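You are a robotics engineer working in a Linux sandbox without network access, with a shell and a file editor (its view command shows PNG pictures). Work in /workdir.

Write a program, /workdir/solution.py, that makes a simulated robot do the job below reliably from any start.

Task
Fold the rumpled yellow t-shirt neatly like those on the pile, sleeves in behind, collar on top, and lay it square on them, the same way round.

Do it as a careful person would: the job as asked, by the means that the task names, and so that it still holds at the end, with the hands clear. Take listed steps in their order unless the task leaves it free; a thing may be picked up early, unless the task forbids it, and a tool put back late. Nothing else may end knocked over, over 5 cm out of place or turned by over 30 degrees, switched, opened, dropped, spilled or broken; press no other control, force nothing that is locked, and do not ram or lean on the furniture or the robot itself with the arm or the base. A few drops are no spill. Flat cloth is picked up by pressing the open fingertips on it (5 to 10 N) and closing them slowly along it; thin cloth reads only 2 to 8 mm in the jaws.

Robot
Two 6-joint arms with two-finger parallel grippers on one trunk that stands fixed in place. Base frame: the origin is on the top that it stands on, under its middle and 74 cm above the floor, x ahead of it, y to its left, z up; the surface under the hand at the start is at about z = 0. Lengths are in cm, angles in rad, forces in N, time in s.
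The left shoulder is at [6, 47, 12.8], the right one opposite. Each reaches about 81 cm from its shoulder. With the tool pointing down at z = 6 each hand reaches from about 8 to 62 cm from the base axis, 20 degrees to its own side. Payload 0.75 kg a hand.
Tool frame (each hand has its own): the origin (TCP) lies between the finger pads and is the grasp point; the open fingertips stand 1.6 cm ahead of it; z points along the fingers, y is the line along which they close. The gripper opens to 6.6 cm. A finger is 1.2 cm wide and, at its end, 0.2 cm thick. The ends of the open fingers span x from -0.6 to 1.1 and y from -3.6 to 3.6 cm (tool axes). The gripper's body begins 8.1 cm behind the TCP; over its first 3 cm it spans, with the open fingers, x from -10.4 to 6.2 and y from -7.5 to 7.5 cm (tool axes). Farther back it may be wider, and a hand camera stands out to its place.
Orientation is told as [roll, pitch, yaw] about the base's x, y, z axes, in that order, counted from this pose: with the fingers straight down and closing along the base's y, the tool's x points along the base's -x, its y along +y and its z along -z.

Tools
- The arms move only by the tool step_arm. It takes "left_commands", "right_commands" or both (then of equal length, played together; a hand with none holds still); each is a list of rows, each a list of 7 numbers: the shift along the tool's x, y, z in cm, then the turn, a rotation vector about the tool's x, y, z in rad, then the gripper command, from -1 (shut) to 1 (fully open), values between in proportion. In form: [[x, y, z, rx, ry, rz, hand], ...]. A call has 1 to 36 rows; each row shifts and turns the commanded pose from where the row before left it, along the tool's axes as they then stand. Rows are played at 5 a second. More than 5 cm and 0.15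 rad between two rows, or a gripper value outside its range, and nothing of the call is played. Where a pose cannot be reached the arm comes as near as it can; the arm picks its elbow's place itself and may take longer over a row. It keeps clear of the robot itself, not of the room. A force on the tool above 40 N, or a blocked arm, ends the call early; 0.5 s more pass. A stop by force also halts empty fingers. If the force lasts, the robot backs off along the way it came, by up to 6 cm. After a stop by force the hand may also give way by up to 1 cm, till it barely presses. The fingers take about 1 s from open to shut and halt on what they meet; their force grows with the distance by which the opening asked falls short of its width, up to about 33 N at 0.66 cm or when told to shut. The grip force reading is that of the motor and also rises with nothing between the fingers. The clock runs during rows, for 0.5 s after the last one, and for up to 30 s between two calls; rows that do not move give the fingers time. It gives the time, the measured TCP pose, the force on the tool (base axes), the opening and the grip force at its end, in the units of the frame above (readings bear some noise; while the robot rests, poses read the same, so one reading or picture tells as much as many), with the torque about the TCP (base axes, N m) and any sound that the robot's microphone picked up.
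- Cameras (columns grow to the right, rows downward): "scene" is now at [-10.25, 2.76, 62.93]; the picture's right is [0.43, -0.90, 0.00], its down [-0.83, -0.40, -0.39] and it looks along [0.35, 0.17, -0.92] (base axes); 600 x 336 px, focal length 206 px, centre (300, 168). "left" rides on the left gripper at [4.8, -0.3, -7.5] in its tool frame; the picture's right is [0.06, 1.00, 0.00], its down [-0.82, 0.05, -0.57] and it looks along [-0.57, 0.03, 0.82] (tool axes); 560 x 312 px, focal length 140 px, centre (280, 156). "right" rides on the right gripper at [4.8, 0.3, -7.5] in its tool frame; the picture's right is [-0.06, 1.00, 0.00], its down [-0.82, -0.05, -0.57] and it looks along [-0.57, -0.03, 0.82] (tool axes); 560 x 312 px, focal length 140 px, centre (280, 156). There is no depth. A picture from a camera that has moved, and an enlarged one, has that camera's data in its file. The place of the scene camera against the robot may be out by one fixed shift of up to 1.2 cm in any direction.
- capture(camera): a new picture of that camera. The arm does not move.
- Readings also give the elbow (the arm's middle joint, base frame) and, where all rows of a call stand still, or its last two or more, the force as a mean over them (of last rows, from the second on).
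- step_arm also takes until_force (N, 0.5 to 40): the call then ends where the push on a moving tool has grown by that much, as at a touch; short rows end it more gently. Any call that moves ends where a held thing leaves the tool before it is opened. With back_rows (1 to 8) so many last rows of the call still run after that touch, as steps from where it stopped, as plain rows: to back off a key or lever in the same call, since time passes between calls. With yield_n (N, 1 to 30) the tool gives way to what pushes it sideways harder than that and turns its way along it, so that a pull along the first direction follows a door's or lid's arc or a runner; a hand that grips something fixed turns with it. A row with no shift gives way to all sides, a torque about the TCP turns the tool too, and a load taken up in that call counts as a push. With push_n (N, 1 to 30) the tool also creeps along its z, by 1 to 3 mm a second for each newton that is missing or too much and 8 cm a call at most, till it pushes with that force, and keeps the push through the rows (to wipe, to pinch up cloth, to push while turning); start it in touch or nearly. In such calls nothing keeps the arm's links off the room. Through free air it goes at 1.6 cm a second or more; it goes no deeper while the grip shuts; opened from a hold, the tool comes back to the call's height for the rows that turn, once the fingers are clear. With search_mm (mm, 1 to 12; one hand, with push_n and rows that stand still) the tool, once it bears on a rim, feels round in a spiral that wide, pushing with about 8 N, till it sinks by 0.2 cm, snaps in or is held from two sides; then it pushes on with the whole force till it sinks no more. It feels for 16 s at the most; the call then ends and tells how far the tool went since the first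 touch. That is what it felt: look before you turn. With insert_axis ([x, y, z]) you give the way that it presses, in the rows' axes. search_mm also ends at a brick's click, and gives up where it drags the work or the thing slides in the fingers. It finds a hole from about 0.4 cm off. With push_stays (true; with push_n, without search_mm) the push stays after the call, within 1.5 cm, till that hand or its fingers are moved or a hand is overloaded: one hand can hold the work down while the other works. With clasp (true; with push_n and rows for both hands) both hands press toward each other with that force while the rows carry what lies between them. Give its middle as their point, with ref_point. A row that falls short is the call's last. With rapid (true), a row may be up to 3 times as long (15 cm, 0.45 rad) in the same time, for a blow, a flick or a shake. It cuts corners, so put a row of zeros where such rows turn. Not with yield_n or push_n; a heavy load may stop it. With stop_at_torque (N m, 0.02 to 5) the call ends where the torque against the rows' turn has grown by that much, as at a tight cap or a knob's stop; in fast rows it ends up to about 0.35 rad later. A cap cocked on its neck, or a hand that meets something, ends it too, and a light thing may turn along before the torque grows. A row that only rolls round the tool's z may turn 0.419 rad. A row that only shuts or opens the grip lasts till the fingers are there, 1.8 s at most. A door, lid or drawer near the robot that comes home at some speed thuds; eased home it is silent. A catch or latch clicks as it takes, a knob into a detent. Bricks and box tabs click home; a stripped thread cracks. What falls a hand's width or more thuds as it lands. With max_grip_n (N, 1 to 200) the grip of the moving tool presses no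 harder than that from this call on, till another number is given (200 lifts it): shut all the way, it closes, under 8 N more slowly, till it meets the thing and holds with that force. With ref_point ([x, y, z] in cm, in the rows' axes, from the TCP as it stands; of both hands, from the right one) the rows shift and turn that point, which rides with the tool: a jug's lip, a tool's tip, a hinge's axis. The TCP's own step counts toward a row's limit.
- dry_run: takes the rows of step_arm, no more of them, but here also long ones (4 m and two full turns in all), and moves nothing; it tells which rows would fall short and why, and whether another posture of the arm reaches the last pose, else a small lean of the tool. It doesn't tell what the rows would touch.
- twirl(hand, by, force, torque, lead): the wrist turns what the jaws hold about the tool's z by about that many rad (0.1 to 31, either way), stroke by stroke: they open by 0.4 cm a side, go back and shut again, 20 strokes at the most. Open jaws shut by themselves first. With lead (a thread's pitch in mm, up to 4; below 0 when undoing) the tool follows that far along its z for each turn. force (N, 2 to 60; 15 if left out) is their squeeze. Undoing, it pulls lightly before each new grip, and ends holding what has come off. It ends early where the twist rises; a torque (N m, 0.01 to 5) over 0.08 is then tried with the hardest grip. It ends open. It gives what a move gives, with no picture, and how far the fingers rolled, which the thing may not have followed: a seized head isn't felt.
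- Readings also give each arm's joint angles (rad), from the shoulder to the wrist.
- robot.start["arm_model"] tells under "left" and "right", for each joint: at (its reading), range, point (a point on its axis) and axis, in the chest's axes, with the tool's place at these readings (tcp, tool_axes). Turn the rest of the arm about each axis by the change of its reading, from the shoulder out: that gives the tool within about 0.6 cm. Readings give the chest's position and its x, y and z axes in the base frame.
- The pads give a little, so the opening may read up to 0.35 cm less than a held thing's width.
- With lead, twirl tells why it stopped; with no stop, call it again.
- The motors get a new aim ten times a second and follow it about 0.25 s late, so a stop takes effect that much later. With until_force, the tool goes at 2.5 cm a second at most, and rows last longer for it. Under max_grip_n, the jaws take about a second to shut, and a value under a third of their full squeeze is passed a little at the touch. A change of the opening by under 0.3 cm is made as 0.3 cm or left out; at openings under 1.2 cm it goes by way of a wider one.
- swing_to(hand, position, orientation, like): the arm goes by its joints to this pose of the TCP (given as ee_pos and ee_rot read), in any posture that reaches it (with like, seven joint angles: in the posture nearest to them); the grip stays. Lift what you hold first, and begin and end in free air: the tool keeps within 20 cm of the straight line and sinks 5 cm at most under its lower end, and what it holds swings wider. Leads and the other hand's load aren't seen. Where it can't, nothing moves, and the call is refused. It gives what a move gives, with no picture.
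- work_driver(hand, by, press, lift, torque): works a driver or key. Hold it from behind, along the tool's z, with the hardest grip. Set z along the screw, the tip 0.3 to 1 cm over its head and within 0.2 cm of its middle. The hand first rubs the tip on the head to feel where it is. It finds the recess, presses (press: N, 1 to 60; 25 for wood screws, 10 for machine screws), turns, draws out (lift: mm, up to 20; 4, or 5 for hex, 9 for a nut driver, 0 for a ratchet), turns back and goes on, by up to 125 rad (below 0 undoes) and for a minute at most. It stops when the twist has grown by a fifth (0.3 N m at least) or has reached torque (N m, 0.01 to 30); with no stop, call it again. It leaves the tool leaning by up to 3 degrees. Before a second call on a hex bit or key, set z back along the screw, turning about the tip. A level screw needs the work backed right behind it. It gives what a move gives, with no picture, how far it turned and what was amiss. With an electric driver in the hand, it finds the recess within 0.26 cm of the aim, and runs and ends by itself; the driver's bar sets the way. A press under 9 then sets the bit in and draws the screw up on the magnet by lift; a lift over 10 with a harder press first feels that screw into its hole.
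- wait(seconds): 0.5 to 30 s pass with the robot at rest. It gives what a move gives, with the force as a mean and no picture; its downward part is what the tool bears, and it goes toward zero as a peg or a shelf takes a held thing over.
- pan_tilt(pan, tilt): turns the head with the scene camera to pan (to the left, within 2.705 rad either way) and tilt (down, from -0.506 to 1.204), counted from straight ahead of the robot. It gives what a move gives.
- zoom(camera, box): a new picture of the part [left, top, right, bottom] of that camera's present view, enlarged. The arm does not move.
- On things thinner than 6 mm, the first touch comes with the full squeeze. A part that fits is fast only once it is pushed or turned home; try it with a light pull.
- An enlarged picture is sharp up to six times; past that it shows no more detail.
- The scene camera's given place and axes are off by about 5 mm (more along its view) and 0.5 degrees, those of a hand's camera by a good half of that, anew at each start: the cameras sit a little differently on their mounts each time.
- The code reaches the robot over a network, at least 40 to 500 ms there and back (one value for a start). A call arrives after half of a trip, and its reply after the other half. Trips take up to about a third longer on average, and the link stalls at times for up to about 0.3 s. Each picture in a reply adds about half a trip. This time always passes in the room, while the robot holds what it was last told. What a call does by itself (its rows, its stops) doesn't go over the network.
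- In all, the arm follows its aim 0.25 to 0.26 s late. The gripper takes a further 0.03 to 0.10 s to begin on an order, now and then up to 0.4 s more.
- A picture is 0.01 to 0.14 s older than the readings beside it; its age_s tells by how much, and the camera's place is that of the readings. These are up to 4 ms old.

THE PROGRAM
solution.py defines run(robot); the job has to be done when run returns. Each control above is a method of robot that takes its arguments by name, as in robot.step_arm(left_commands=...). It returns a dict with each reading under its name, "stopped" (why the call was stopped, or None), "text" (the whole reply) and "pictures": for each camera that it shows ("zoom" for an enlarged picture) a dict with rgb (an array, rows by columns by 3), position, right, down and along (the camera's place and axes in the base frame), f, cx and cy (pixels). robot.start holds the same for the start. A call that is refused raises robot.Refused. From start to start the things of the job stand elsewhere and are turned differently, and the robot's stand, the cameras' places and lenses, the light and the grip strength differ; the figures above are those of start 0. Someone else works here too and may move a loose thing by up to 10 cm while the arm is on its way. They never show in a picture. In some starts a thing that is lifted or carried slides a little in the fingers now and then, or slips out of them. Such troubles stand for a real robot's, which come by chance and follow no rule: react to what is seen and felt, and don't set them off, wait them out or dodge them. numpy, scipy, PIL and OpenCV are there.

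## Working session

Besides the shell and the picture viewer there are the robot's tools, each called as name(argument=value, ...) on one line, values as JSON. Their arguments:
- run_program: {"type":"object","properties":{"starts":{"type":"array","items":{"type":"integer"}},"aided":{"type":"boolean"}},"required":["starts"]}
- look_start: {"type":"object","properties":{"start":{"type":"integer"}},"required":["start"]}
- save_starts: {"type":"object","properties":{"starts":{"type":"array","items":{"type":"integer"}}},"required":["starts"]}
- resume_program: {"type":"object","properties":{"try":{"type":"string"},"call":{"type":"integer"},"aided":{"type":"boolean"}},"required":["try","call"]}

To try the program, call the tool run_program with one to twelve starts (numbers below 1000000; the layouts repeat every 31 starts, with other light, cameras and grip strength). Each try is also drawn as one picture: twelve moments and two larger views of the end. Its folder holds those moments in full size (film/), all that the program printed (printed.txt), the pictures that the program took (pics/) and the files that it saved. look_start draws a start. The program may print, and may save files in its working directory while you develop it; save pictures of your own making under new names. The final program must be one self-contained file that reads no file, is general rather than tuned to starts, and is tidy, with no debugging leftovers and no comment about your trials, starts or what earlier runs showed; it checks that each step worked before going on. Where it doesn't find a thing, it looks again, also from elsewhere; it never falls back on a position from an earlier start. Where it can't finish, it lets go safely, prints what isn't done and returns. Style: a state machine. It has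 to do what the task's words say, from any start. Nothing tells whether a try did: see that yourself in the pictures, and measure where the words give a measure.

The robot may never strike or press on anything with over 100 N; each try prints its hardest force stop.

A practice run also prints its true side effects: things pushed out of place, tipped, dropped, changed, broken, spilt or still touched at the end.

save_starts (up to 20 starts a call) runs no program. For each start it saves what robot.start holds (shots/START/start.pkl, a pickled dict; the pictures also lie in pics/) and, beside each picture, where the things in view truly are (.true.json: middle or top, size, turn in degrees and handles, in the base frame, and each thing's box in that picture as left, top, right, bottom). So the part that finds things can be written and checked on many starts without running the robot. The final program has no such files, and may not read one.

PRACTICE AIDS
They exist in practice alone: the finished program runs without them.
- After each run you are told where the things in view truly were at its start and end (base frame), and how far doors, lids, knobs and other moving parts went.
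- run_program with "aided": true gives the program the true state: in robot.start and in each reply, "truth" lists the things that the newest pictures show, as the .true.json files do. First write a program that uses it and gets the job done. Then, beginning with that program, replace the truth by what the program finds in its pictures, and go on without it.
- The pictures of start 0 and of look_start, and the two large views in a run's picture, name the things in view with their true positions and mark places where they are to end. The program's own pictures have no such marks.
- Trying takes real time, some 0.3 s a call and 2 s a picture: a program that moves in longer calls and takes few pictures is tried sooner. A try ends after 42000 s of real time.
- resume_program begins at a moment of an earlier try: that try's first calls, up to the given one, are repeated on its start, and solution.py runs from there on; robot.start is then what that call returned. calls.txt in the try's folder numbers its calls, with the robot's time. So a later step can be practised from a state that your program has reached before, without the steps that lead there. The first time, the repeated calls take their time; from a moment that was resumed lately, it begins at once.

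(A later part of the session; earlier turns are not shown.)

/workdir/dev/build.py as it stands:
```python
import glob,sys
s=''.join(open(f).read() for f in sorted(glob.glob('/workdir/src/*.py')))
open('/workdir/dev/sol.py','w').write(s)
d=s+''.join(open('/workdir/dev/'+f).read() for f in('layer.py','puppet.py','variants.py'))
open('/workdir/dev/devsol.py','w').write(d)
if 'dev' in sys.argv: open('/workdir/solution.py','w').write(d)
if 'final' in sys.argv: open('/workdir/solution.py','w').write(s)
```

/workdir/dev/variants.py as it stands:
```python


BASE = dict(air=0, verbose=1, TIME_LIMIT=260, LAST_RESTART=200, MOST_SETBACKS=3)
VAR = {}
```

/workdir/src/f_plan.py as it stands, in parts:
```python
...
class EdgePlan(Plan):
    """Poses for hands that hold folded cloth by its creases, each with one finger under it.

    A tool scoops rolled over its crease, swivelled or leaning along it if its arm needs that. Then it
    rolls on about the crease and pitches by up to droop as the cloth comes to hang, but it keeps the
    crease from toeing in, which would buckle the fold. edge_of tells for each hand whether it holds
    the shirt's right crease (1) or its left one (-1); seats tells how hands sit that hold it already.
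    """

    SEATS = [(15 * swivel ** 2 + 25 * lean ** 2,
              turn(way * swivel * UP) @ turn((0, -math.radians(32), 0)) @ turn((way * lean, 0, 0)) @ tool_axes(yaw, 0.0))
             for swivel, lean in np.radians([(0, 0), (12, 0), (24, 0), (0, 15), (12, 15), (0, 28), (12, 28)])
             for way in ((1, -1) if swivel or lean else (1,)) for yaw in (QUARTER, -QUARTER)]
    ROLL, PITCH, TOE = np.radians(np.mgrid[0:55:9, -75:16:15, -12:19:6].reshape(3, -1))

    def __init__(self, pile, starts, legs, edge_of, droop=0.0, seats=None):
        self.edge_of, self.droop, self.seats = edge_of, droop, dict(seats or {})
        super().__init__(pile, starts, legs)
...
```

```bash
cd /workdir; sed -n 330,560p src/i_job.py
```

```text
        spot, way = (SHOULDER_SPOT, 1) if move is State.LAY_BY_SHOULDERS else (CORNER_SPOT, -1)
        options = []
        for hand in SIDES:
            starts = dict(zip((hand, OTHER[hand]), pinches if face_up else pinches[::-1]))
            points = {side: pinch.point for side, pinch in starts.items()}
            cost, frame = self.survey.sheet(spot, hand)
            cost += pair_cost({side: point[:2] for side, point in points.items()})
            ends = {side: frame.world(end) for side, end in across((half_span, spot[1]), hand).items()}
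            options.append((cost, (starts, hang_and_lay(points, ends, way * frame.v, SHEET_SLOPE), 0.7), frame))
        plan, frame = self._cheapest(options)
        self.hands.pinch(plan.starts, *((3.2,) if move is State.LAY_BY_SHOULDERS else (4.0, SIDES)))
        self.last_move, self.laid_in, self.lays, self.refolds = move, frame, self.lays + 1, 0
        self.hands.carry(plan.legs[0], 4.0, rest=3)
        self.hands.carry(plan.legs[1], 3.5)
        if face_up:
            self.hands.set_down(dict.fromkeys(SIDES, 0.3))
            self.hands.spread_and_let_go(SIDES, 3.5)
        else:
            self.hands.let_go(SIDES, 3.2)
        return State.ASSESS

    # ---- folding

    def fold_sides(self):
        """Hangs the shirt from the crease of one side and lays it down to and fro, so that both sides come to lie under it."""
        options = []
        for (way, top_hand), (cost, frame) in self.survey.strips.items():
            if way not in self.sides_to_fold:
                continue
            fault, trunk = self.sides_to_fold[way]
            hands, offsets = (top_hand, OTHER[top_hand]), np.array(FAN_PINCHES)
            if trunk.open_side:
                offsets[1] -= np.clip(HALF_WIDTH - trunk.reach(way, -40), 0, 2)
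            else:
                offsets = np.minimum(offsets, trunk.reach(way, np.array([-5, -40])) - 1.2)
            spots = trunk.crease_ends(way, *offsets)
            top, hem = map(fan_way, offsets, FAN_CREASES)
            span = max(np.linalg.norm(spots[0] - spots[1]), 35.5) + self.STRETCH
            levels = np.sqrt(span ** 2 - ((top - hem) ** 2).sum(-1)) * [[0], [-1]] + TOP_PINCH + self.STRETCH / 2
            lay = {side: at_height(frame.world(np.stack([way * profile[:, 0], level], -1)), profile[:, 1])
                   for side, profile, level in zip(hands, (top, hem), levels)}
            pinches = {side: Pinch(trunk.frame.world(spot), trunk.frame.angle + QUARTER, strictness=8) for side, spot in zip(hands, spots)}
            points = {side: pinch.point for side, pinch in pinches.items()}
            legs = [hang_points(points, {side: lay[side][0] for side in SIDES})]
            legs += [{side: lay[side][part] for side in SIDES} for part in (slice(1, len(FAN_SLOPE)), slice(len(FAN_SLOPE), None))]
            cost += 6 * fault ** 2 + pair_cost({side: point[:2] for side, point in points.items()})
            options.append((cost, (pinches, legs, 3.0), way, frame, hands[1]))
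        plan, way, frame, hem_hand = self._cheapest(options)
        self.hands.pinch(plan.starts, self.FOLD_OPENING, [hem_hand])
        self.refolds += self.last_move in self.FOLDED
        self.last_move, self.laid_in = State.FOLD_SIDES, frame
        self.hands.carry(plan.legs[0], 3.5, rest=3)
        self.hands.lay(plan.legs[1], 3.0)
        self.hands.lay(plan.legs[2], 2.5)
        self.hands.let_go(SIDES, self.RELEASE, self.SWEEP * way * frame.u)
        return State.ASSESS

    def _inside_creases(self, level, inset):
        """Spots so far inside the two creases at this level, shared out between the hands as the pile needs it."""
        return {side: self.trunk.edge_at(way, level) - (way * inset, 0) for side, way in self.survey.edge_of.items()}

    def _abreast(self, frame, half_span, profile):
        """The ways on which the hands, to either side of a frame's middle line, follow a profile to its origin."""
        return {side: lay_points(frame.world((way * half_span, 0)), frame.v, profile) for side, way in self.survey.edge_of.items()}

    def fold_in_half(self):
        """Lifts the strip's middle and draws it over the hem, so that the hem's half rolls under the collar's."""
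        frame, spots = self.trunk.frame, self._inside_creases(-self.trunk.length / 2 - self.HALF_SURPLUS, self.HALF_INSET)
        ends = {side: frame.world(spot + (0.3 * np.sign(spot[0]), -HALF_FOLD_TRAVEL)) for side, spot in spots.items()}
        legs = [{side: lay_points(ends[side], -frame.v, profile) for side in SIDES} for profile in (HALF_FOLD_RISE, HALF_FOLD_SLOPE)]
        pinches = {side: Pinch(frame.world(spot), frame.angle, 0.5, 12) for side, spot in spots.items()}
        plan, = self._cheapest([(0, (pinches, legs, 4.0))])
        self.hands.pinch(plan.starts, self.HALF_OPENING, SIDES)
        self.last_move, self.laid_in = State.FOLD_IN_HALF, frame
        self.packets, self.shifts, self.misses = self.packets + 1, 0, 0
        self.hands.carry(plan.legs[0], 2.5)
        self.hands.lay(plan.legs[1], 2.8, exact=2)
        self.hands.let_go(SIDES, self.RELEASE + 0.7, -self.SWEEP * frame.v)
        return State.ASSESS

    def _shifts(self):
        """For each hand, the best shift by which it could draw the folded shirt towards its own side: (cost, shift)."""
        trunk, best = self.trunk, {}
        creases, middles = (self._inside_creases(level, 0) for level in (GRIP_FROM_FOLD - trunk.length, -trunk.length / 2))
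        for side, way in self.survey.edge_of.items():
            shifts = np.array([(way * pull, slant * pull) for pull in range(3, 15) for slant in np.linspace(-0.8, 0.8, 9)])
            costs = 1.5 + 0.1 * np.linalg.norm(shifts, axis=1) + self.survey.packet(trunk.frame, creases, shifts)
            costs += np.max([self.survey.shifted(trunk.frame, share * shifts).room_to_scoop(middles[side]) for share in (0, 0.5, 1)], 0)
            best[side] = costs.min(), shifts[costs.argmin()]
        return best

    def _edge_grips(self, level):
        """Where the hands are to pin the folded shirt as they scoop up its creases at this level; after a miss they bite deeper."""
        frame, depth = self.trunk.frame, self.SCOOP_DEPTHS[min(self.misses, len(self.SCOOP_DEPTHS) - 1)]
        return {side: Pinch(frame.world(spot), heading(-self.survey.edge_of[side] * frame.u), 0.8)
                for side, spot in self._inside_creases(level, depth).items()}

    def shift_packet(self):
        """Draws the folded shirt by one crease to where both hands have room beside it."""
        frame, grips, options = self.trunk.frame, self._edge_grips(-self.trunk.length / 2), []
        for side, (cost, shift) in self._shifts().items():
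            start = grips[side].point
            end = start + at_height(frame.world(shift) - frame.origin, 0.0)
            drag = np.array([start + 1.5 * UP, end + 1.5 * UP, end + 0.5 * UP])
            options.append((cost, ({side: grips[side]}, [{side: drag}], self.survey.edge_of), side))
        plan, side = self._cheapest(options, EdgePlan)
        self.shifts += 1
        if self.hands.scoop(side, *plan.starts[side]):
            start, axes = plan.starts[side]
            self.hands.carry({side: [(self.arms.aim[side][0] + point - start, axes) for point, _ in plan.legs[0][side]]}, 2.0)
        else:
            self.misses += 1
        self.hands.slide_out([side])
        return State.ASSESS

    def _landings(self, starts, half_span, level):
        """Ways from these points onto the pile: (cost, legs, droop). A short run, or an aim off its middle, spares reach."""
        pile = self.eyes.pile.frame
        far = max(SIDES, key=lambda side: np.linalg.norm(SHOULDER[side][:2] - pile.origin))
        for cost, run, miss in self.LANDINGS:
            aim = pile.moved((0, level) + miss * unit(pile.local(SHOULDER[far])))
            lay = self._abreast(aim, half_span, PACKET_SLOPE * (run, 1) + (0, Pile.HEIGHT))
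            legs = [lift_points(starts, {side: way[0] for side, way in lay.items()}, 4), {side: way[1:] for side, way in lay.items()}]
            yield cost, legs, self.DROOP * run ** 2

    def lay_on_pile(self):
        """Lifts the folded shirt by its creases near the fold and lays it on the pile, collar first."""
        trunk, edge_of = self.trunk, self.survey.edge_of
        grip_level = GRIP_FROM_FOLD - trunk.length
        level = (trunk.length - trunk.top) / 2 + grip_level + self.OVERRUN
        grips = self._edge_grips(grip_level)
        spots = {side: trunk.frame.local(grip.point) for side, grip in grips.items()}
        half_span = abs(spots["left"][0] - spots["right"][0]) / 2 + self.SPREAD
        heights = np.linspace(4, PACKET_SLOPE[0, 1] + Pile.HEIGHT - 2, 3)
        rise = self._abreast(trunk.frame.moved(sum(spots.values()) / 2), half_span, np.stack([-0.012 * heights ** 2, heights], -1))
        landings = self._landings({side: way[-1] for side, way in rise.items()}, half_span, level)
        plan, = self._cheapest([(cost, (grips, [rise, *legs], edge_of, droop)) for cost, legs, droop in landings], EdgePlan)
        for count, side in enumerate(SIDES, 1):
            if not self.hands.scoop(side, *plan.starts[side]):
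                self.misses += 1
                self.hands.slide_out(SIDES[:count])
                return State.ASSESS
        self.last_move = State.LAY_ON_PILE
        self.hands.carry(plan.legs[0], 3.0, rest=2)
        planned_for = self.eyes.pile
        self.eyes.capture()
        self.eyes.find_pile(0.35)
        if self.eyes.pile.shift_from(planned_for) > 2.0:
            landings = self._landings({side: self.arms.aim[side][0] for side in SIDES}, half_span, level)
            plan, = self._cheapest([(cost, (self.arms.aim, legs, edge_of, droop, plan.seats)) for cost, legs, droop in landings], EdgePlan)
        else:
            self.eyes.pile = planned_for
        self.hands.carry(plan.legs[-2], 2.6, rest=3)
        self.hands.lay(plan.legs[-1], 2.6, exact=len(PACKET_SLOPE) - 1)
        self.hands.settle({side: poses[-1][0] for side, poses in plan.legs[-1].items()})
        self.hands.slide_out(SIDES)
        return State.CHECK_PILE

    def check_pile(self):
        """Looks whether the shirt lies smooth and square on the pile; if not, it is begun afresh while there is time."""
        self.hands.park()
        self.eyes.capture()
        beside = self.eyes.find_shirt()
        if beside is not None and beside.silhouette.area > 200:
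            return State.ASSESS
        self.sight = self.eyes.look_at_pile(self.TOP_HEIGHT)
        if self.sight is None:
            raise Setback("the pile does not show")
        if self.sight.print_middle is not None and max(self._faults_on_pile()) < 1:
            return State.DONE
        return State.GIVE_UP if self._late() else State.TAKE_OFF_PILE

    def _faults_on_pile(self):
        """How far the top shirt is warped, shifted, turned and beyond the pile's edges; 1 is as much as will do."""
        pile, silhouette = self.eyes.pile, self.sight.silhouette
        mark, warp = self.sight.fit_print(pile.frame.angle)
        room = self.eyes.shadow(pile.corners(0.25, self.TOP_HEIGHT - 0.5), silhouette.grid, self.TOP_HEIGHT)
        return [warp / 0.36, *np.abs(pile.frame.local(mark.origin) - self.TOP_PRINT) / (2.0, 2.2),
                abs(mark.angle - pile.frame.angle) / 0.25, room.distance(silhouette.outline).max() / 2.3]

    # ---- ending

    def _free_hands(self):
        """Sets down what hangs from the hands, opens them and takes them to their rest."""
        arms = self.arms
        arms.resync()
        holding = [side for side in SIDES if arms.holds_cloth(side) and arms.place(side)[2] > 17]
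        spot = self.survey.floor.middle if self.survey is not None else None
        keeper = min(holding, key=lambda side: reach_cost(side, spot), default=None)
        for side in sorted(SIDES, key=lambda side: side == keeper):
            if side == keeper:
                with contextlib.suppress(Setback):
                    self.hands.go({side: outward(side, at_height(spot, max(arms.place(side)[2], 30)), 0.5)})
                    arms.move({side: [(at_height(spot, 9), None)]})
                arms.resync()
            self.hands.withdraw(side)

    def recover(self):
        self._free_hands()
        if not self.eyes.calibrated:
            return State.CALIBRATE
        return State.CHECK_PILE if self.last_move is State.LAY_ON_PILE else State.ASSESS

    def done(self):
        print("The shirt lies folded on the pile.")

    def give_up(self):
        try:
            self._free_hands()
        except (Setback, self.robot.Refused) as setback:
            print(f"The hands could not be cleared: {setback}")
        print("Not done: the shirt does not lie neatly folded on the pile.")


def run(robot):
    Job(robot).run()
```

```bash
cd /workdir; sed -i 's/15 \* swivel \*\* 2 + 25 \* lean \*\* 2/15 * swivel ** 2 + 40 * lean ** 2/' src/f_plan.py; python dev/build.py; cat dev/allfake.sh; time bash dev/allfake.sh 2,12,16,17,19,28 2>&1 | tail -30; grep -i -h seat /tmp/fake_{2,12,16,17,19,28}.txt | head -30
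```

```text
#!/bin/bash
# usage: allfake.sh starts
cd /workdir; echo $1 | tr ',' '\n' | xargs -P2 -I{} sh -c 'python dev/fake.py {} "dict(TIME_LIMIT=400,verbose=2,MOST_SETBACKS=0)" > /tmp/fake_{}.txt 2>&1'
python - $1 <<'PY'
import sys,re
for s in sys.argv[1].split(','):
    o=s.rjust(2)+' '; st=''
    for l in open(f'/tmp/fake_{s}.txt'):
        m=re.match(r'\[\d+\] \S+ ([A-Z_]+)$',l.strip())
        if m: st=m[1]; o+='' if st in('CALIBRATE','CHECK_PILE') else '|'+{'FOLD_SIDES':'fan','SHAKE_OUT':'sh','LAY_BY_SHOULDERS':'ls','LAY_BY_HEM':'lh','FOLD_FIRST_SIDE':'f1','FOLD_SECOND_SIDE':'f2','FOLD_IN_HALF':'half','SHIFT_PACKET':'shift','LAY_ON_PILE':'pile'}.get(st,st)+' '
        m=re.match(r'\s+plan \[(.*?)\] (\S+) (?:droop \S+ )?(\[.*?\]) \{',l)
        if m: o+='%.0f+%.0f '%(min(map(float,m[1].split(','))),float(m[2]))+(re.sub(r'\.0|[ \[\]\']','',m[3])+' ' if st in('FOLD_SIDES','FOLD_FIRST_SIDE','LAY_BY_SHOULDERS') else '')
        if 'no plan' in l: o+='NOPLAN'+l.split('plan')[1].strip()[:60]+' '
        if 'Error' in l: o+=l.strip()[:80]
    print(o[:300])
PY
 2 |sh 10+0 10+1 |ls 8+1 (37,14,0) |fan 4+2 1,(35,15,15),right |half 0+3 |pile 0+15 |DONE 
12 |sh 7+0 7+0 |ls 4+1 (37,8,0) |fan 2+4 -1,(33,10,15),right |half 0+2 |pile 0+14 |DONE 
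16 |sh 3+0 3+0 |ls 2+1 (37,2,0) |fan 2+2 -1,(33,10,15),right |half 0+2 |pile 0+33 |DONE 
17 |sh 4+0 4+1 |ls 3+1 (37,4,0) |fan 2+2 -1,(33,10,15),right |half 0+2 |pile 0+32 |DONE 
19 |sh 6+0 5+1 |ls 4+2 (29,12,172) |fan 2+3 -1,(32,-3,-53),left |half 0+2 |pile 0+17 |DONE 
28 |sh 16+0 16+0 |ls 13+2 (37,16,0) |fan 5+2 1,(33,17,15),right |half 0+2 |pile 0+13 |DONE 
real	0m46.459s
user	1m18.628s
sys	0m1.254s
```

```bash
cd /workdir; cat dev/layer.py; cat dev/puppet.py | head -80
```

```text
# ================================================================ development layer
import json, os, re, sys, time, traceback
np.set_printoptions(precision=1, suppress=True, linewidth=220)


class Spy:
    def __init__(S, r): S.r = r; S.start = r.start; S.Refused = r.Refused; S.n = 0; S.t = r.start.get('time', 0); S.last = None; S.truth = None; S.times = open('times.txt', 'w')
    def __getattr__(S, k):
        f = getattr(S.r, k)
        def g(**a):
            t = time.time(); o = f(**a); S.n += 1; dt = time.time() - t
            S.times.write('%d %s %d %.1f %.0f\n' % (S.n, k, len(a.get('left_commands') or a.get('right_commands') or ()), o.get('time', S.t) - S.t, dt)); S.times.flush()
            if dt > 330: print('   SLOW', S.n, k, '%.1f s sim %.0f s real' % (o.get('time', S.t) - S.t, dt), flush=True)
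            S.t = o.get('time', S.t)
            if k in ('capture', 'zoom') and o.get('truth'):
                S.truth = [t for t in o['truth'] if t.get('name') == 'yellow t-shirt']
                with open('truth.txt', 'a') as fh: fh.write('%d %s\n' % (S.n, json.dumps([t for t in o['truth'] if 't-shirt' in t.get('name', '')])))
            if k in ('step_arm', 'swing_to'):
                S.last = o; extra = [l for l in o.get('text', '').split('\n') if not re.match(r'(time|left_|right_|chest|head|left joints|right joints)', l)]
                extra = [l for l in extra if 'so far' not in l]
                if extra: print('   TEXT', S.n, ' / '.join(extra)[:330], flush=True)
            return o
        return g


class Canvas:
    def __init__(S, view, frame, half=32, ppc=7, z=0.4):
        S.f = frame; S.half = half; S.ppc = ppc; t = (np.arange(2 * half * ppc) + .5) / ppc - half
        S.im = view.sample(view.rgb, at_height(S.f.world(np.stack(np.meshgrid(t, -t), -1)), z))[..., ::-1].copy()
    def px(S, p): l = S.f.local(p); return np.round(np.stack([l[..., 0] + S.half, S.half - l[..., 1]], -1) * S.ppc - .5).astype(np.int32)
    def dot(S, p, col, r=3):
        for q in np.atleast_2d(S.px(np.array(p))): cv2.circle(S.im, tuple(map(int, q)), r, col, -1)


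class DevHands(Hands):
    def logged(S, f, poses, thick, *args):
        a = S.arms; j = S.job; S.L = {s: [] for s in poses}; flush = a.flush; t = j.robot.t
        def logged():
            flush()
            for s, (p, _) in poses.items():
                shut = a.opening[s] == 0
                S.L[s].append('z%.1f F%.0f' % (a.place(s)[2], a.reading[s + '_ft_force'][2]) + (' e%s W%.2f' % ((a.place(s) - p)[:2], a.width(s)) if shut else ''))
        a.flush = logged
        try: return f(poses, *args)
        finally:
            a.flush = flush
            for s, (p, A) in poses.items():
                print('     press %s r=%.0f tilt=%.0f' % (s[0], np.linalg.norm((p - SHOULDER[s])[:2]), np.degrees(np.linalg.norm(lean_of(A)))), '>'.join(S.L[s]), '%.0fs' % (j.robot.t - t), flush=True)
                j.dots.append((a.place(s), (0, 0, 255)))
    def pinch(S, poses, opening, both=()): S.logged(super().pinch, poses, False, opening, both)
    def scoop(S, side, point, axes): return S.logged(lambda poses: Hands.scoop(S, side, point, axes), {side: (point, axes)}, True)
    def carry(S, leg, speed, rest=0):
        a = S.arms; j = S.job; late = j.last_move is State.LAY_ON_PILE and len(leg) == 2
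        if j.V.get('verbose'):
            c = [max(float(pose_costs(s, *leg[s][k], j.eyes.pile, leg[OTHER[s]][k][0] if len(leg) == 2 else None)) for s in leg) for k in range(len(next(iter(leg.values()))))]
            if max(c) > 6: print('     costs', np.round(c))
        super().carry(leg, speed, rest)
        if j.V.get('verbose') == 1: print('     carry', j.clock(), ' | '.join('%s %s lag%s w%.2f q%s' % (s[0], a.place(s), a.lag(s), a.width(s), np.array(a.reading[s + '_joint angles'])[[0, 1, 3, 4, 5, 6]]) for s in leg))
        if j.last_move is State.FOLD_SIDES and len(leg['left']) == 1 and not j.puppet and a.place('left')[2] > 5:
            q = (a.place('left') + a.place('right')) / 2; j.snap('fan', at_height(q, 5), 26); j.truth(j.laid_in, q)
        if late and not j.puppet:
            q = (a.place('left') + a.place('right')) / 2; j.snap('held', at_height(q, q[2] / 2 + 2), max(22, q[2] * .7))
            j.truth(j.laid_in if j.last_move is State.FOLD_IN_HALF else Frame(q[:2], heading(a.place('left') - a.place('right')) + QUARTER * j.survey.edge_of['left']), q)
    def lay(S, leg, speed, exact=1):
        super().lay(leg, speed, exact); a = S.arms; j = S.job
        print('     laid', j.clock(), ' | '.join('%s err%s w%.2f' % (s[0], a.place(s) - leg[s][-1][0], a.width(s)) for s in leg), flush=True); j.dots = [(a.place(s), (255, 0, 0)) for s in leg]


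class Dev(Job):
    def __init__(S, robot, V, puppet=None):
        super().__init__(Spy(robot)); S.V = V; S.hands = DevHands(S.arms); S.hands.job = S; S.t0 = time.time(); S.k = 0; S.dots = []; S.puppet = puppet
        for k, v in V.items():
            for o in (S, S.hands):
                if hasattr(o, k): setattr(o, k, v)
            if k in globals(): globals()[k] = np.array(v) if isinstance(v, list) else v
        find = S.eyes.find_pile
        def logged(*a):
            p = S.eyes.pile; e = find(*a); d = S.eyes.pile.shift_from(p) if p else 0
            if a or d > .5 or e > .3: print('   find_pile err %.2f shift %.1f' % (e, d))
            return e
        S.eyes.find_pile = logged
        for st in State: setattr(S, st.value, S.wrap(st, getattr(S, st.value)))
    def truth(S, F, hands=None):
        L = lambda p: '(%.1f %.1f %.1f)' % (*F.local(p), p[2])
        for t in S.robot.truth or []: print('       truth', '' if hands is None else 'hands' + L(hands), 'neck', L(t['neck']) if 'neck' in t else '', 'own', ' '.join(map(L, t.get('own_corners', []))), 'top', t.get('top_z'), 'open', t.get('lies_open'), '' if hands is not None else 'corners ' + ' '.join(map(L, t.get('corners', []))), flush=True)
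    def clock(S): return '[%d] %.0fs/%.0f' % (S.robot.n, S.robot.t, time.time() - S.t0)
    def wrap(S, st, f):
        def g():
            if st is not State.ASSESS: print(S.clock(), st.name, flush=True)
            try: r = f()
            except (Setback, S.robot.Refused):
                a = S.arms; print('   SETBACK', S.clock(), ' | '.join('%s %s w%.2f q%s' % (s[0], a.place(s), a.width(s), np.array(a.reading[s + '_joint angles'])[[0, 1, 3, 4, 5, 6]]) for s in SIDES), flush=True)
                if not S.puppet: S.snap('setback')
                raise
            if S.puppet: S.puppet.after(st, S)
            return r
        return g
    def save(S, tag, im): S.k += 1; cv2.imwrite(f'd{S.k:02d}_{tag}.png', im)
    def snap(S, tag, pt=None, m=20, hands=()):
        e = S.eyes
        if pt is None: S.save(tag, S.robot.capture(camera='scene')['pictures']['scene']['rgb'][:, 130:470, ::-1].copy())
        else: S.save(tag, e.enlarge(np.array([pt + m * UP * .7, pt - m * UP * .7]), m * .6)['rgb'][:, 132:468, ::-1].copy())
        for s in hands: S.save(tag + '_' + s, S.robot.capture(camera=s)['pictures'][s]['rgb'][:, 100:460, ::-1].copy())
    def calibrate(S):
        if S.puppet: S.eyes.turn_head(); S.hands.go(Hands.REST, dict.fromkeys(SIDES, 0.0)); S.eyes.calibrated = True; return State.ASSESS
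        r = super().calibrate(); print('   cal', [round(float(x), 4) for x in S.eyes.correction]); return r
    def _cheapest(S, options, kind=Plan):
        t = time.process_time()
        try: best = super()._cheapest(options, kind)
        except OutOfReach:
            print('   no plan', [(round(float(o[0]), 1), round(kind(S.eyes.pile, *o[1]).cost, 1)) for o in options]); raise
        S.plan = p = best[0]
        def tell(s, k):
            (q, R), (o, _) = ([p.starts[x], *(l[x][-1] for l in p.legs)][k] for x in (s, OTHER[s] if len(p.starts) == 2 else s))
            if kind is Plan or len(p.starts) == 1: return round(math.degrees(yaw_of(R))), round(math.degrees(np.linalg.norm(lean_of(R))))
            e = S.survey.edge_of[s]; sw, seat = p.seats[s]; B = turn(-heading(o - q) * UP) @ R @ seat.T; a = Rotation.from_matrix(B).as_euler('XZY', degrees=True)
            return '%.0f/%.0f/%.0f' % (-a[2] + 32, -e * a[0], -e * a[1]) if k else 'sw%.0f/%.0f' % (math.degrees(wrapped(heading(seat[:, 1]), math.pi)), math.degrees(math.asin(abs(seat[2, 0]) / .848)))
        print('   plan', [round(float(o[0]), 1) for o in options], round(p.cost, 1), *(['droop %.2f' % p.droop] if kind is EdgePlan else []), [(x.world((0, -21)).round().tolist(), round(math.degrees(x.angle))) if isinstance(x, Frame) else x for x in best[1:]],
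              {s[0]: [tell(s, k) for k in range(len(p.legs) + 1)] for s in p.starts}, '%.1fs' % (time.process_time() - t), flush=True)
        if S.puppet: S.puppet.planned(S, best)
        return best
    def _judge_packet(S):
        r = super()._judge_packet(); t = S.trunk
        if t is not None and t.length < 30: print('   packet', r, 'stay %.1f' % S.survey.packet(t.frame, S._inside_creases(GRIP_FROM_FOLD - t.length, 0), np.zeros((1, 2)))[0], {s: (round(float(c), 1), d) for s, (c, d) in S._shifts().items()})
        return r
    def _draw_trail(S, c, cuff):
        r = super()._draw_trail(c, cuff)
        if S.puppet: S.puppet.trail(*r, cuff)
        return r
    def _far_end(S, trail):
        p = super()._far_end(trail); print('   far end', [round(float(np.linalg.norm(S.arms.place(s) - p.point) + 4), 1) for s in SIDES if S.arms.holds_cloth(s)], S.clock()); S.truth(trail); return p
    def _straight_sides(S):
        r = super()._straight_sides(); s = S.sight
        for w in (1, -1):
            t = s.trunk(S.collar, w); e = t.sides[w]
            print('     side %d: %s len %.1f side(r %.2f s %.2f%s) hem(r %.2f s %.2f%s) print %.1f wr %.0f shoulder %.1f' % (w, '%.2f' % r[w][0] if w in r else 'no', t.length, e.roughness, e.slope, '' if e.seen else ' unseen', t.hem.roughness, t.hem.slope, '' if t.hem.seen else ' unseen', t.frame.local(s.print_middle)[0], s.wrinkles(t), s.silhouette.distance(t.frame.world((w * 10.5, -4)))))
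        return r
    def assess(S):
        S.trunk = None; first = S.survey is None; r = super().assess(); s = S.sight; t = S.trunk
        if first: print('   pile', S.eyes.pile.frame.origin, '%.0f' % math.degrees(S.eyes.pile.frame.angle), 'strips', {f'{k[0]}{k[1][0]}': (round(c, 1), F.world((0, -21)).round().tolist(), round(math.degrees(F.angle))) for k, (c, F) in S.survey.strips.items()})
        o = '%s look area %.0f print %.0f' % (S.clock(), s.silhouette.area, len(s.print) / 36)
        if not t: o += ' collar %.2f %s hems %s' % (likely_collars(s.silhouette)[0][0], 'none' if S.collar is None else 'up' if S.face_up else 'down', [round(h[0], 1) for h in likely_hems(s.silhouette)[:2]])
        if t: o += ' | len %.1f top %.1f hem(r %.2f s %.2f) ' % (t.length, t.top, t.hem.roughness, t.hem.slope) + ' '.join('side%d(%.1f..%.1f r %.2f b %.1f%s)' % (w, t.reach(w, -5), t.reach(w, 3 - t.length), e.roughness, e.bulge, '' if e.seen else ' unseen') for w, e in t.sides.items()) + ' print %s wr %.0f' % (t.frame.local(s.print_middle), s.wrinkles(t))
        print(o, flush=True)
        if t or S.collar: S.truth(t.frame if t else S.collar)
        if t:
            C = Canvas(s.view, t.frame.moved((0, -21)), 26, 9, .8) if t.length > 28 else Canvas(s.view, t.frame.moved((0, -11)), 18, 13, 1.3)
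            for u in (-9, 9): C.dot(t.frame.world([(u, v) for v in range(-44, 3, 3)]), (255, 255, 255), 1)
            C.dot(t.frame.origin, (0, 255, 0), 2)
        else:
            C = Canvas(s.view, Frame(s.silhouette.centre, S.collar.angle if S.collar else 0))
            if S.collar: C.dot(S.collar.world([(0, 0), (0, -3), (12.5, -2.8), (-12.5, -2.8)]), (0, 255, 0), 2)
        for p, c in S.dots[-4:]: C.dot(p[:2], c)
        S.dots = []; S.save('look_' + r.value, C.im); S.dump(); return r
    def dump(S):
        F = S.laid_in; d = dict(correction=S.eyes.correction.tolist(), last_move=S.last_move and S.last_move.name, laid_in=F and [*F.origin.tolist(), F.angle], lays=S.lays, shakes=S.shakes)
        with open('states.txt', 'a') as fh: fh.write('%d %r\n' % (S.robot.n, d))
    def load(S, d):
        S.eyes.correction = np.array(d['correction']); S.eyes.calibrated = True; S.last_move = d['last_move'] and State[d['last_move']]; S.lays = d.get('lays', 0); S.shakes = d.get('shakes', 0)
        S.laid_in = d['laid_in'] and Frame(d['laid_in'][:2], d['laid_in'][2])
        for s in SIDES: S.arms.swing(s, *S.arms.aim[s])
        if 'pile' in d: S.eyes.pile = Pile(Frame(d['pile'][:2], d['pile'][2]))
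        return State[d.get('state', 'ASSESS')]
    def check_pile(S):
        if S.puppet: S.hands.park(); return State.DONE
        S.sight = None; r = super().check_pile(); e = S.eyes; Pf = e.pile.frame
        if S.sight is not None:
            C = Canvas(S.sight.view, Pf, 20, 11, 8.4); C.dot(resampled(e.pile.corners()[:4, :2], 1.5), (0, 0, 255), 1); S.save('end', C.im)
            S.truth(Pf); print('   END pile', [round(float(x), 2) for x in (*Pf.origin, Pf.angle)], r, S.sight.print_middle is not None and np.round(S._faults_on_pile(), 2).tolist())
        with open('states.txt', 'a') as fh: fh.write('%d %r\n' % (S.robot.n, dict(correction=e.correction.tolist(), last_move='LAY_ON_PILE', laid_in=None, pile=[*Pf.origin.tolist(), Pf.angle], state='CHECK_PILE')))
        return r


def run(robot):
    out = sys.stdout; sys.stdout = open('log.txt', 'w'); no = int((re.findall(r'start(\d+)', os.getcwd()) or [0])[-1]); V = {**BASE, **VAR.get(no, {})}; print(VAR.get(no))
    puppet = Puppet(robot, True, V) if V.get('air') else None; job = Dev(puppet or robot, V, puppet)
    try: job.run(job.load(V['resume']) if V.get('resume') else State.CALIBRATE)
    except Exception: traceback.print_exc(file=sys.stdout); print('CRASH', job.clock())
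    print('FINISHED', job.clock(), 'setbacks', job.setbacks); sys.stdout.flush(); sys.stdout = out


class Puppet:
    """Paints a make-believe shirt into the pictures and lifts low poses clear of the real one."""
    def __init__(S, r, air, V):
        S.r = r; S.air = air; S.V = V; S.Refused = r.Refused; S.shape = None; S.mark = None; S.cmd = {}; S.shut = {}; S.start = S.fix(dict(r.start)); S.heap = None
        for s in SIDES: S.sync(s, S.start)
    def up(S, p): return p + UP * 9 * np.clip(1 - p[2] / 25, 0, 1) * S.air
    def down(S, p): return p - UP * 9 * np.clip(1 - (p[2] - 9) / 16, 0, 1) * S.air
    def axes(S, o, s): return Rotation.from_euler('xyz', o[s + '_ee_rot']).as_matrix() @ TOOL_DOWN
    def sync(S, s, o): S.cmd[s] = np.array(o[s + '_ee_pos'], float), S.axes(o, s)
    def fix(S, o):
        for s in SIDES:
            if s + '_ee_pos' in o: o[s + '_ee_pos'] = S.down(np.array(o[s + '_ee_pos'], float)).tolist()
            if S.shut.get(s) and s + '_grip_width' in o: o[s + '_grip_width'] = 1.2
        return o
    def pan_tilt(S, **k): return S.fix(S.r.pan_tilt(**k))
    def wait(S, **k):
        o = S.fix(S.r.wait(**k))
        for s in SIDES: S.sync(s, o)
        return o
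    def swing_to(S, **k):
        o = S.fix(S.r.swing_to(**k)); S.cmd[k['hand']] = np.array(k['position']), Rotation.from_euler('xyz', k['orientation']).as_matrix() @ TOOL_DOWN; return o
    def step_arm(S, **k):
        for s in SIDES:
            rows = []
            for r in k.get(s + '_commands', []):
                p, R = S.cmd[s]; q = p + R @ r[:3]; d = R.T @ (S.up(q) - S.up(p)); rows.append([*d.tolist(), *r[3:]]); S.cmd[s] = q, R @ turn(r[3:6]); S.shut[s] = r[6] == -1
            if rows: k[s + '_commands'] = rows
        return S.fix(S.r.step_arm(**k))
    def paint(S, p):
        p = dict(p); v = View(p); im = v.rgb.copy()
        if S.shape is not None:
            m = widened(yellow(im) & ~v.covered_by(S.pile.corners(1.2)), 9) & ~v.covered_by(S.pile.corners(1.2)); ring = widened(m, 15) & ~m & ~v.covered_by(S.pile.corners(1.2))
            if m.any(): im[widened(m, 9) & ~v.covered_by(S.pile.corners(1.2))] = np.median(im[ring], 0)
            for poly in S.shape: cv2.fillPoly(im, [np.round(16 * (v.pixel(at_height(poly, .5)) - .5)).astype(np.int32)], (220, 170, 50), cv2.LINE_AA, 4)
            off = S.table.top.distance(v.on_plane(np.stack(np.indices(im.shape[:2])[::-1], -1) + .5, .5 * UP, UP)) > 0.2; im[off] = v.rgb[off]
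            for ring in PRINT_RIMS.reshape(9, 12, 2) if S.mark is not None else (): cv2.fillPoly(im, [np.round(16 * (v.pixel(at_height(Frame(S.mark, S.ang).world(ring), .5)) - .5)).astype(np.int32)], (200, 60, 120), cv2.LINE_AA, 4)
        p['rgb'] = im; return p
    def capture(S, **k): o = S.fix(S.r.capture(**k)); o['pictures'] = {c: S.paint(p) for c, p in o['pictures'].items()}; return o
    def zoom(S, **k): o = S.fix(S.r.zoom(**k)); o['pictures'] = {c: S.paint(p) for c, p in o['pictures'].items()}; return o
    def planned(S, job, best): S.pile = job.eyes.pile; S.table = job.eyes.table
    def trail(S, side, F, cuff): S.first = side; S.cuff = cuff; S.mark = None; k = .78 if cuff < 0 and S.pile.frame.v[0] < 0 else 1; S.shape = [F.world(np.array([(-1, 0), (1, 0), (7, -25), (5, -41), (0, -45), (-7, -30)]) * k)]
    def after(S, st, job):
        G = job.laid_in; S.ang = G.angle if G else 0; O = resampled(OUTLINE, .4)
        if st is State.SHAKE_OUT:
            e = {s: job.plan.legs[-1][s][-1][0][:2] for s in SIDES}; a, b = e[S.first], e[OTHER[S.first]]; back = unit(job.plan.legs[-1][S.first][0][0][:2] - a)
            g = 1 if np.cross(at_height(b - a, 0), at_height(back, 0))[2] > 0 else -1; c, h = np.array([-23. * g, -12]), np.array([13.5 * g, -41.5])
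            F = Frame((0, 0), heading(b - a) - heading(Frame((0, 0), 0).world(h - c))); F = Frame((a + b) / 2 - F.world((c + h) / 2), F.angle); W = F.world(O); d = (W - a) @ back
            S.shape = [W - np.minimum(d, 0)[:, None] * back, W - (np.maximum(d, 0) + 2 * np.minimum(d, 0))[:, None] * back]; S.flip = g == S.cuff; S.mark = None if S.flip else F.world((0, -12))
        elif st in (State.LAY_BY_SHOULDERS, State.LAY_BY_HEM):
            if st is State.LAY_BY_SHOULDERS and (S.flip or S.V.get('hem')): O[:, 1] = np.minimum(O[:, 1], -4)
            S.shape = [G.world(O)]; S.mark = G.world((0, -14.6))
        elif st is State.FOLD_SIDES:
            for w in (1, -1): O[:, 0] = w * np.minimum(w * O[:, 0], 9.3 + O[:, 1] / 20)
            S.shape = [G.world(O)]; S.mark = G.world((0, -14.6))
        elif st is State.FOLD_IN_HALF:
            O[:, 0] = np.clip(O[:, 0], -9.2, 9.2); O[:, 1] = np.maximum(O[:, 1], -21.5); G = G.moved((0, -HALF_FOLD_TRAVEL)); S.shape = [G.world(O)]; S.mark = G.world((0, -14.6))
        elif st is State.SHIFT_PACKET:
            (s, w), = job.plan.legs[0].items(); d = (w[-1][0] - job.plan.starts[s][0])[:2]; S.shape = [S.shape[0] + d]; S.mark = S.mark + d
        elif st in (State.LAY_ON_PILE,): S.shape = []; S.mark = None
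```

```bash
cd /workdir; python dev/build.py dev; cp -r src old/src032; grep -n "BASE = " solution.py; python -c "import solution"
```

```text
2367:BASE = dict(air=0, verbose=1, TIME_LIMIT=260, LAST_RESTART=200, MOST_SETBACKS=3)
```

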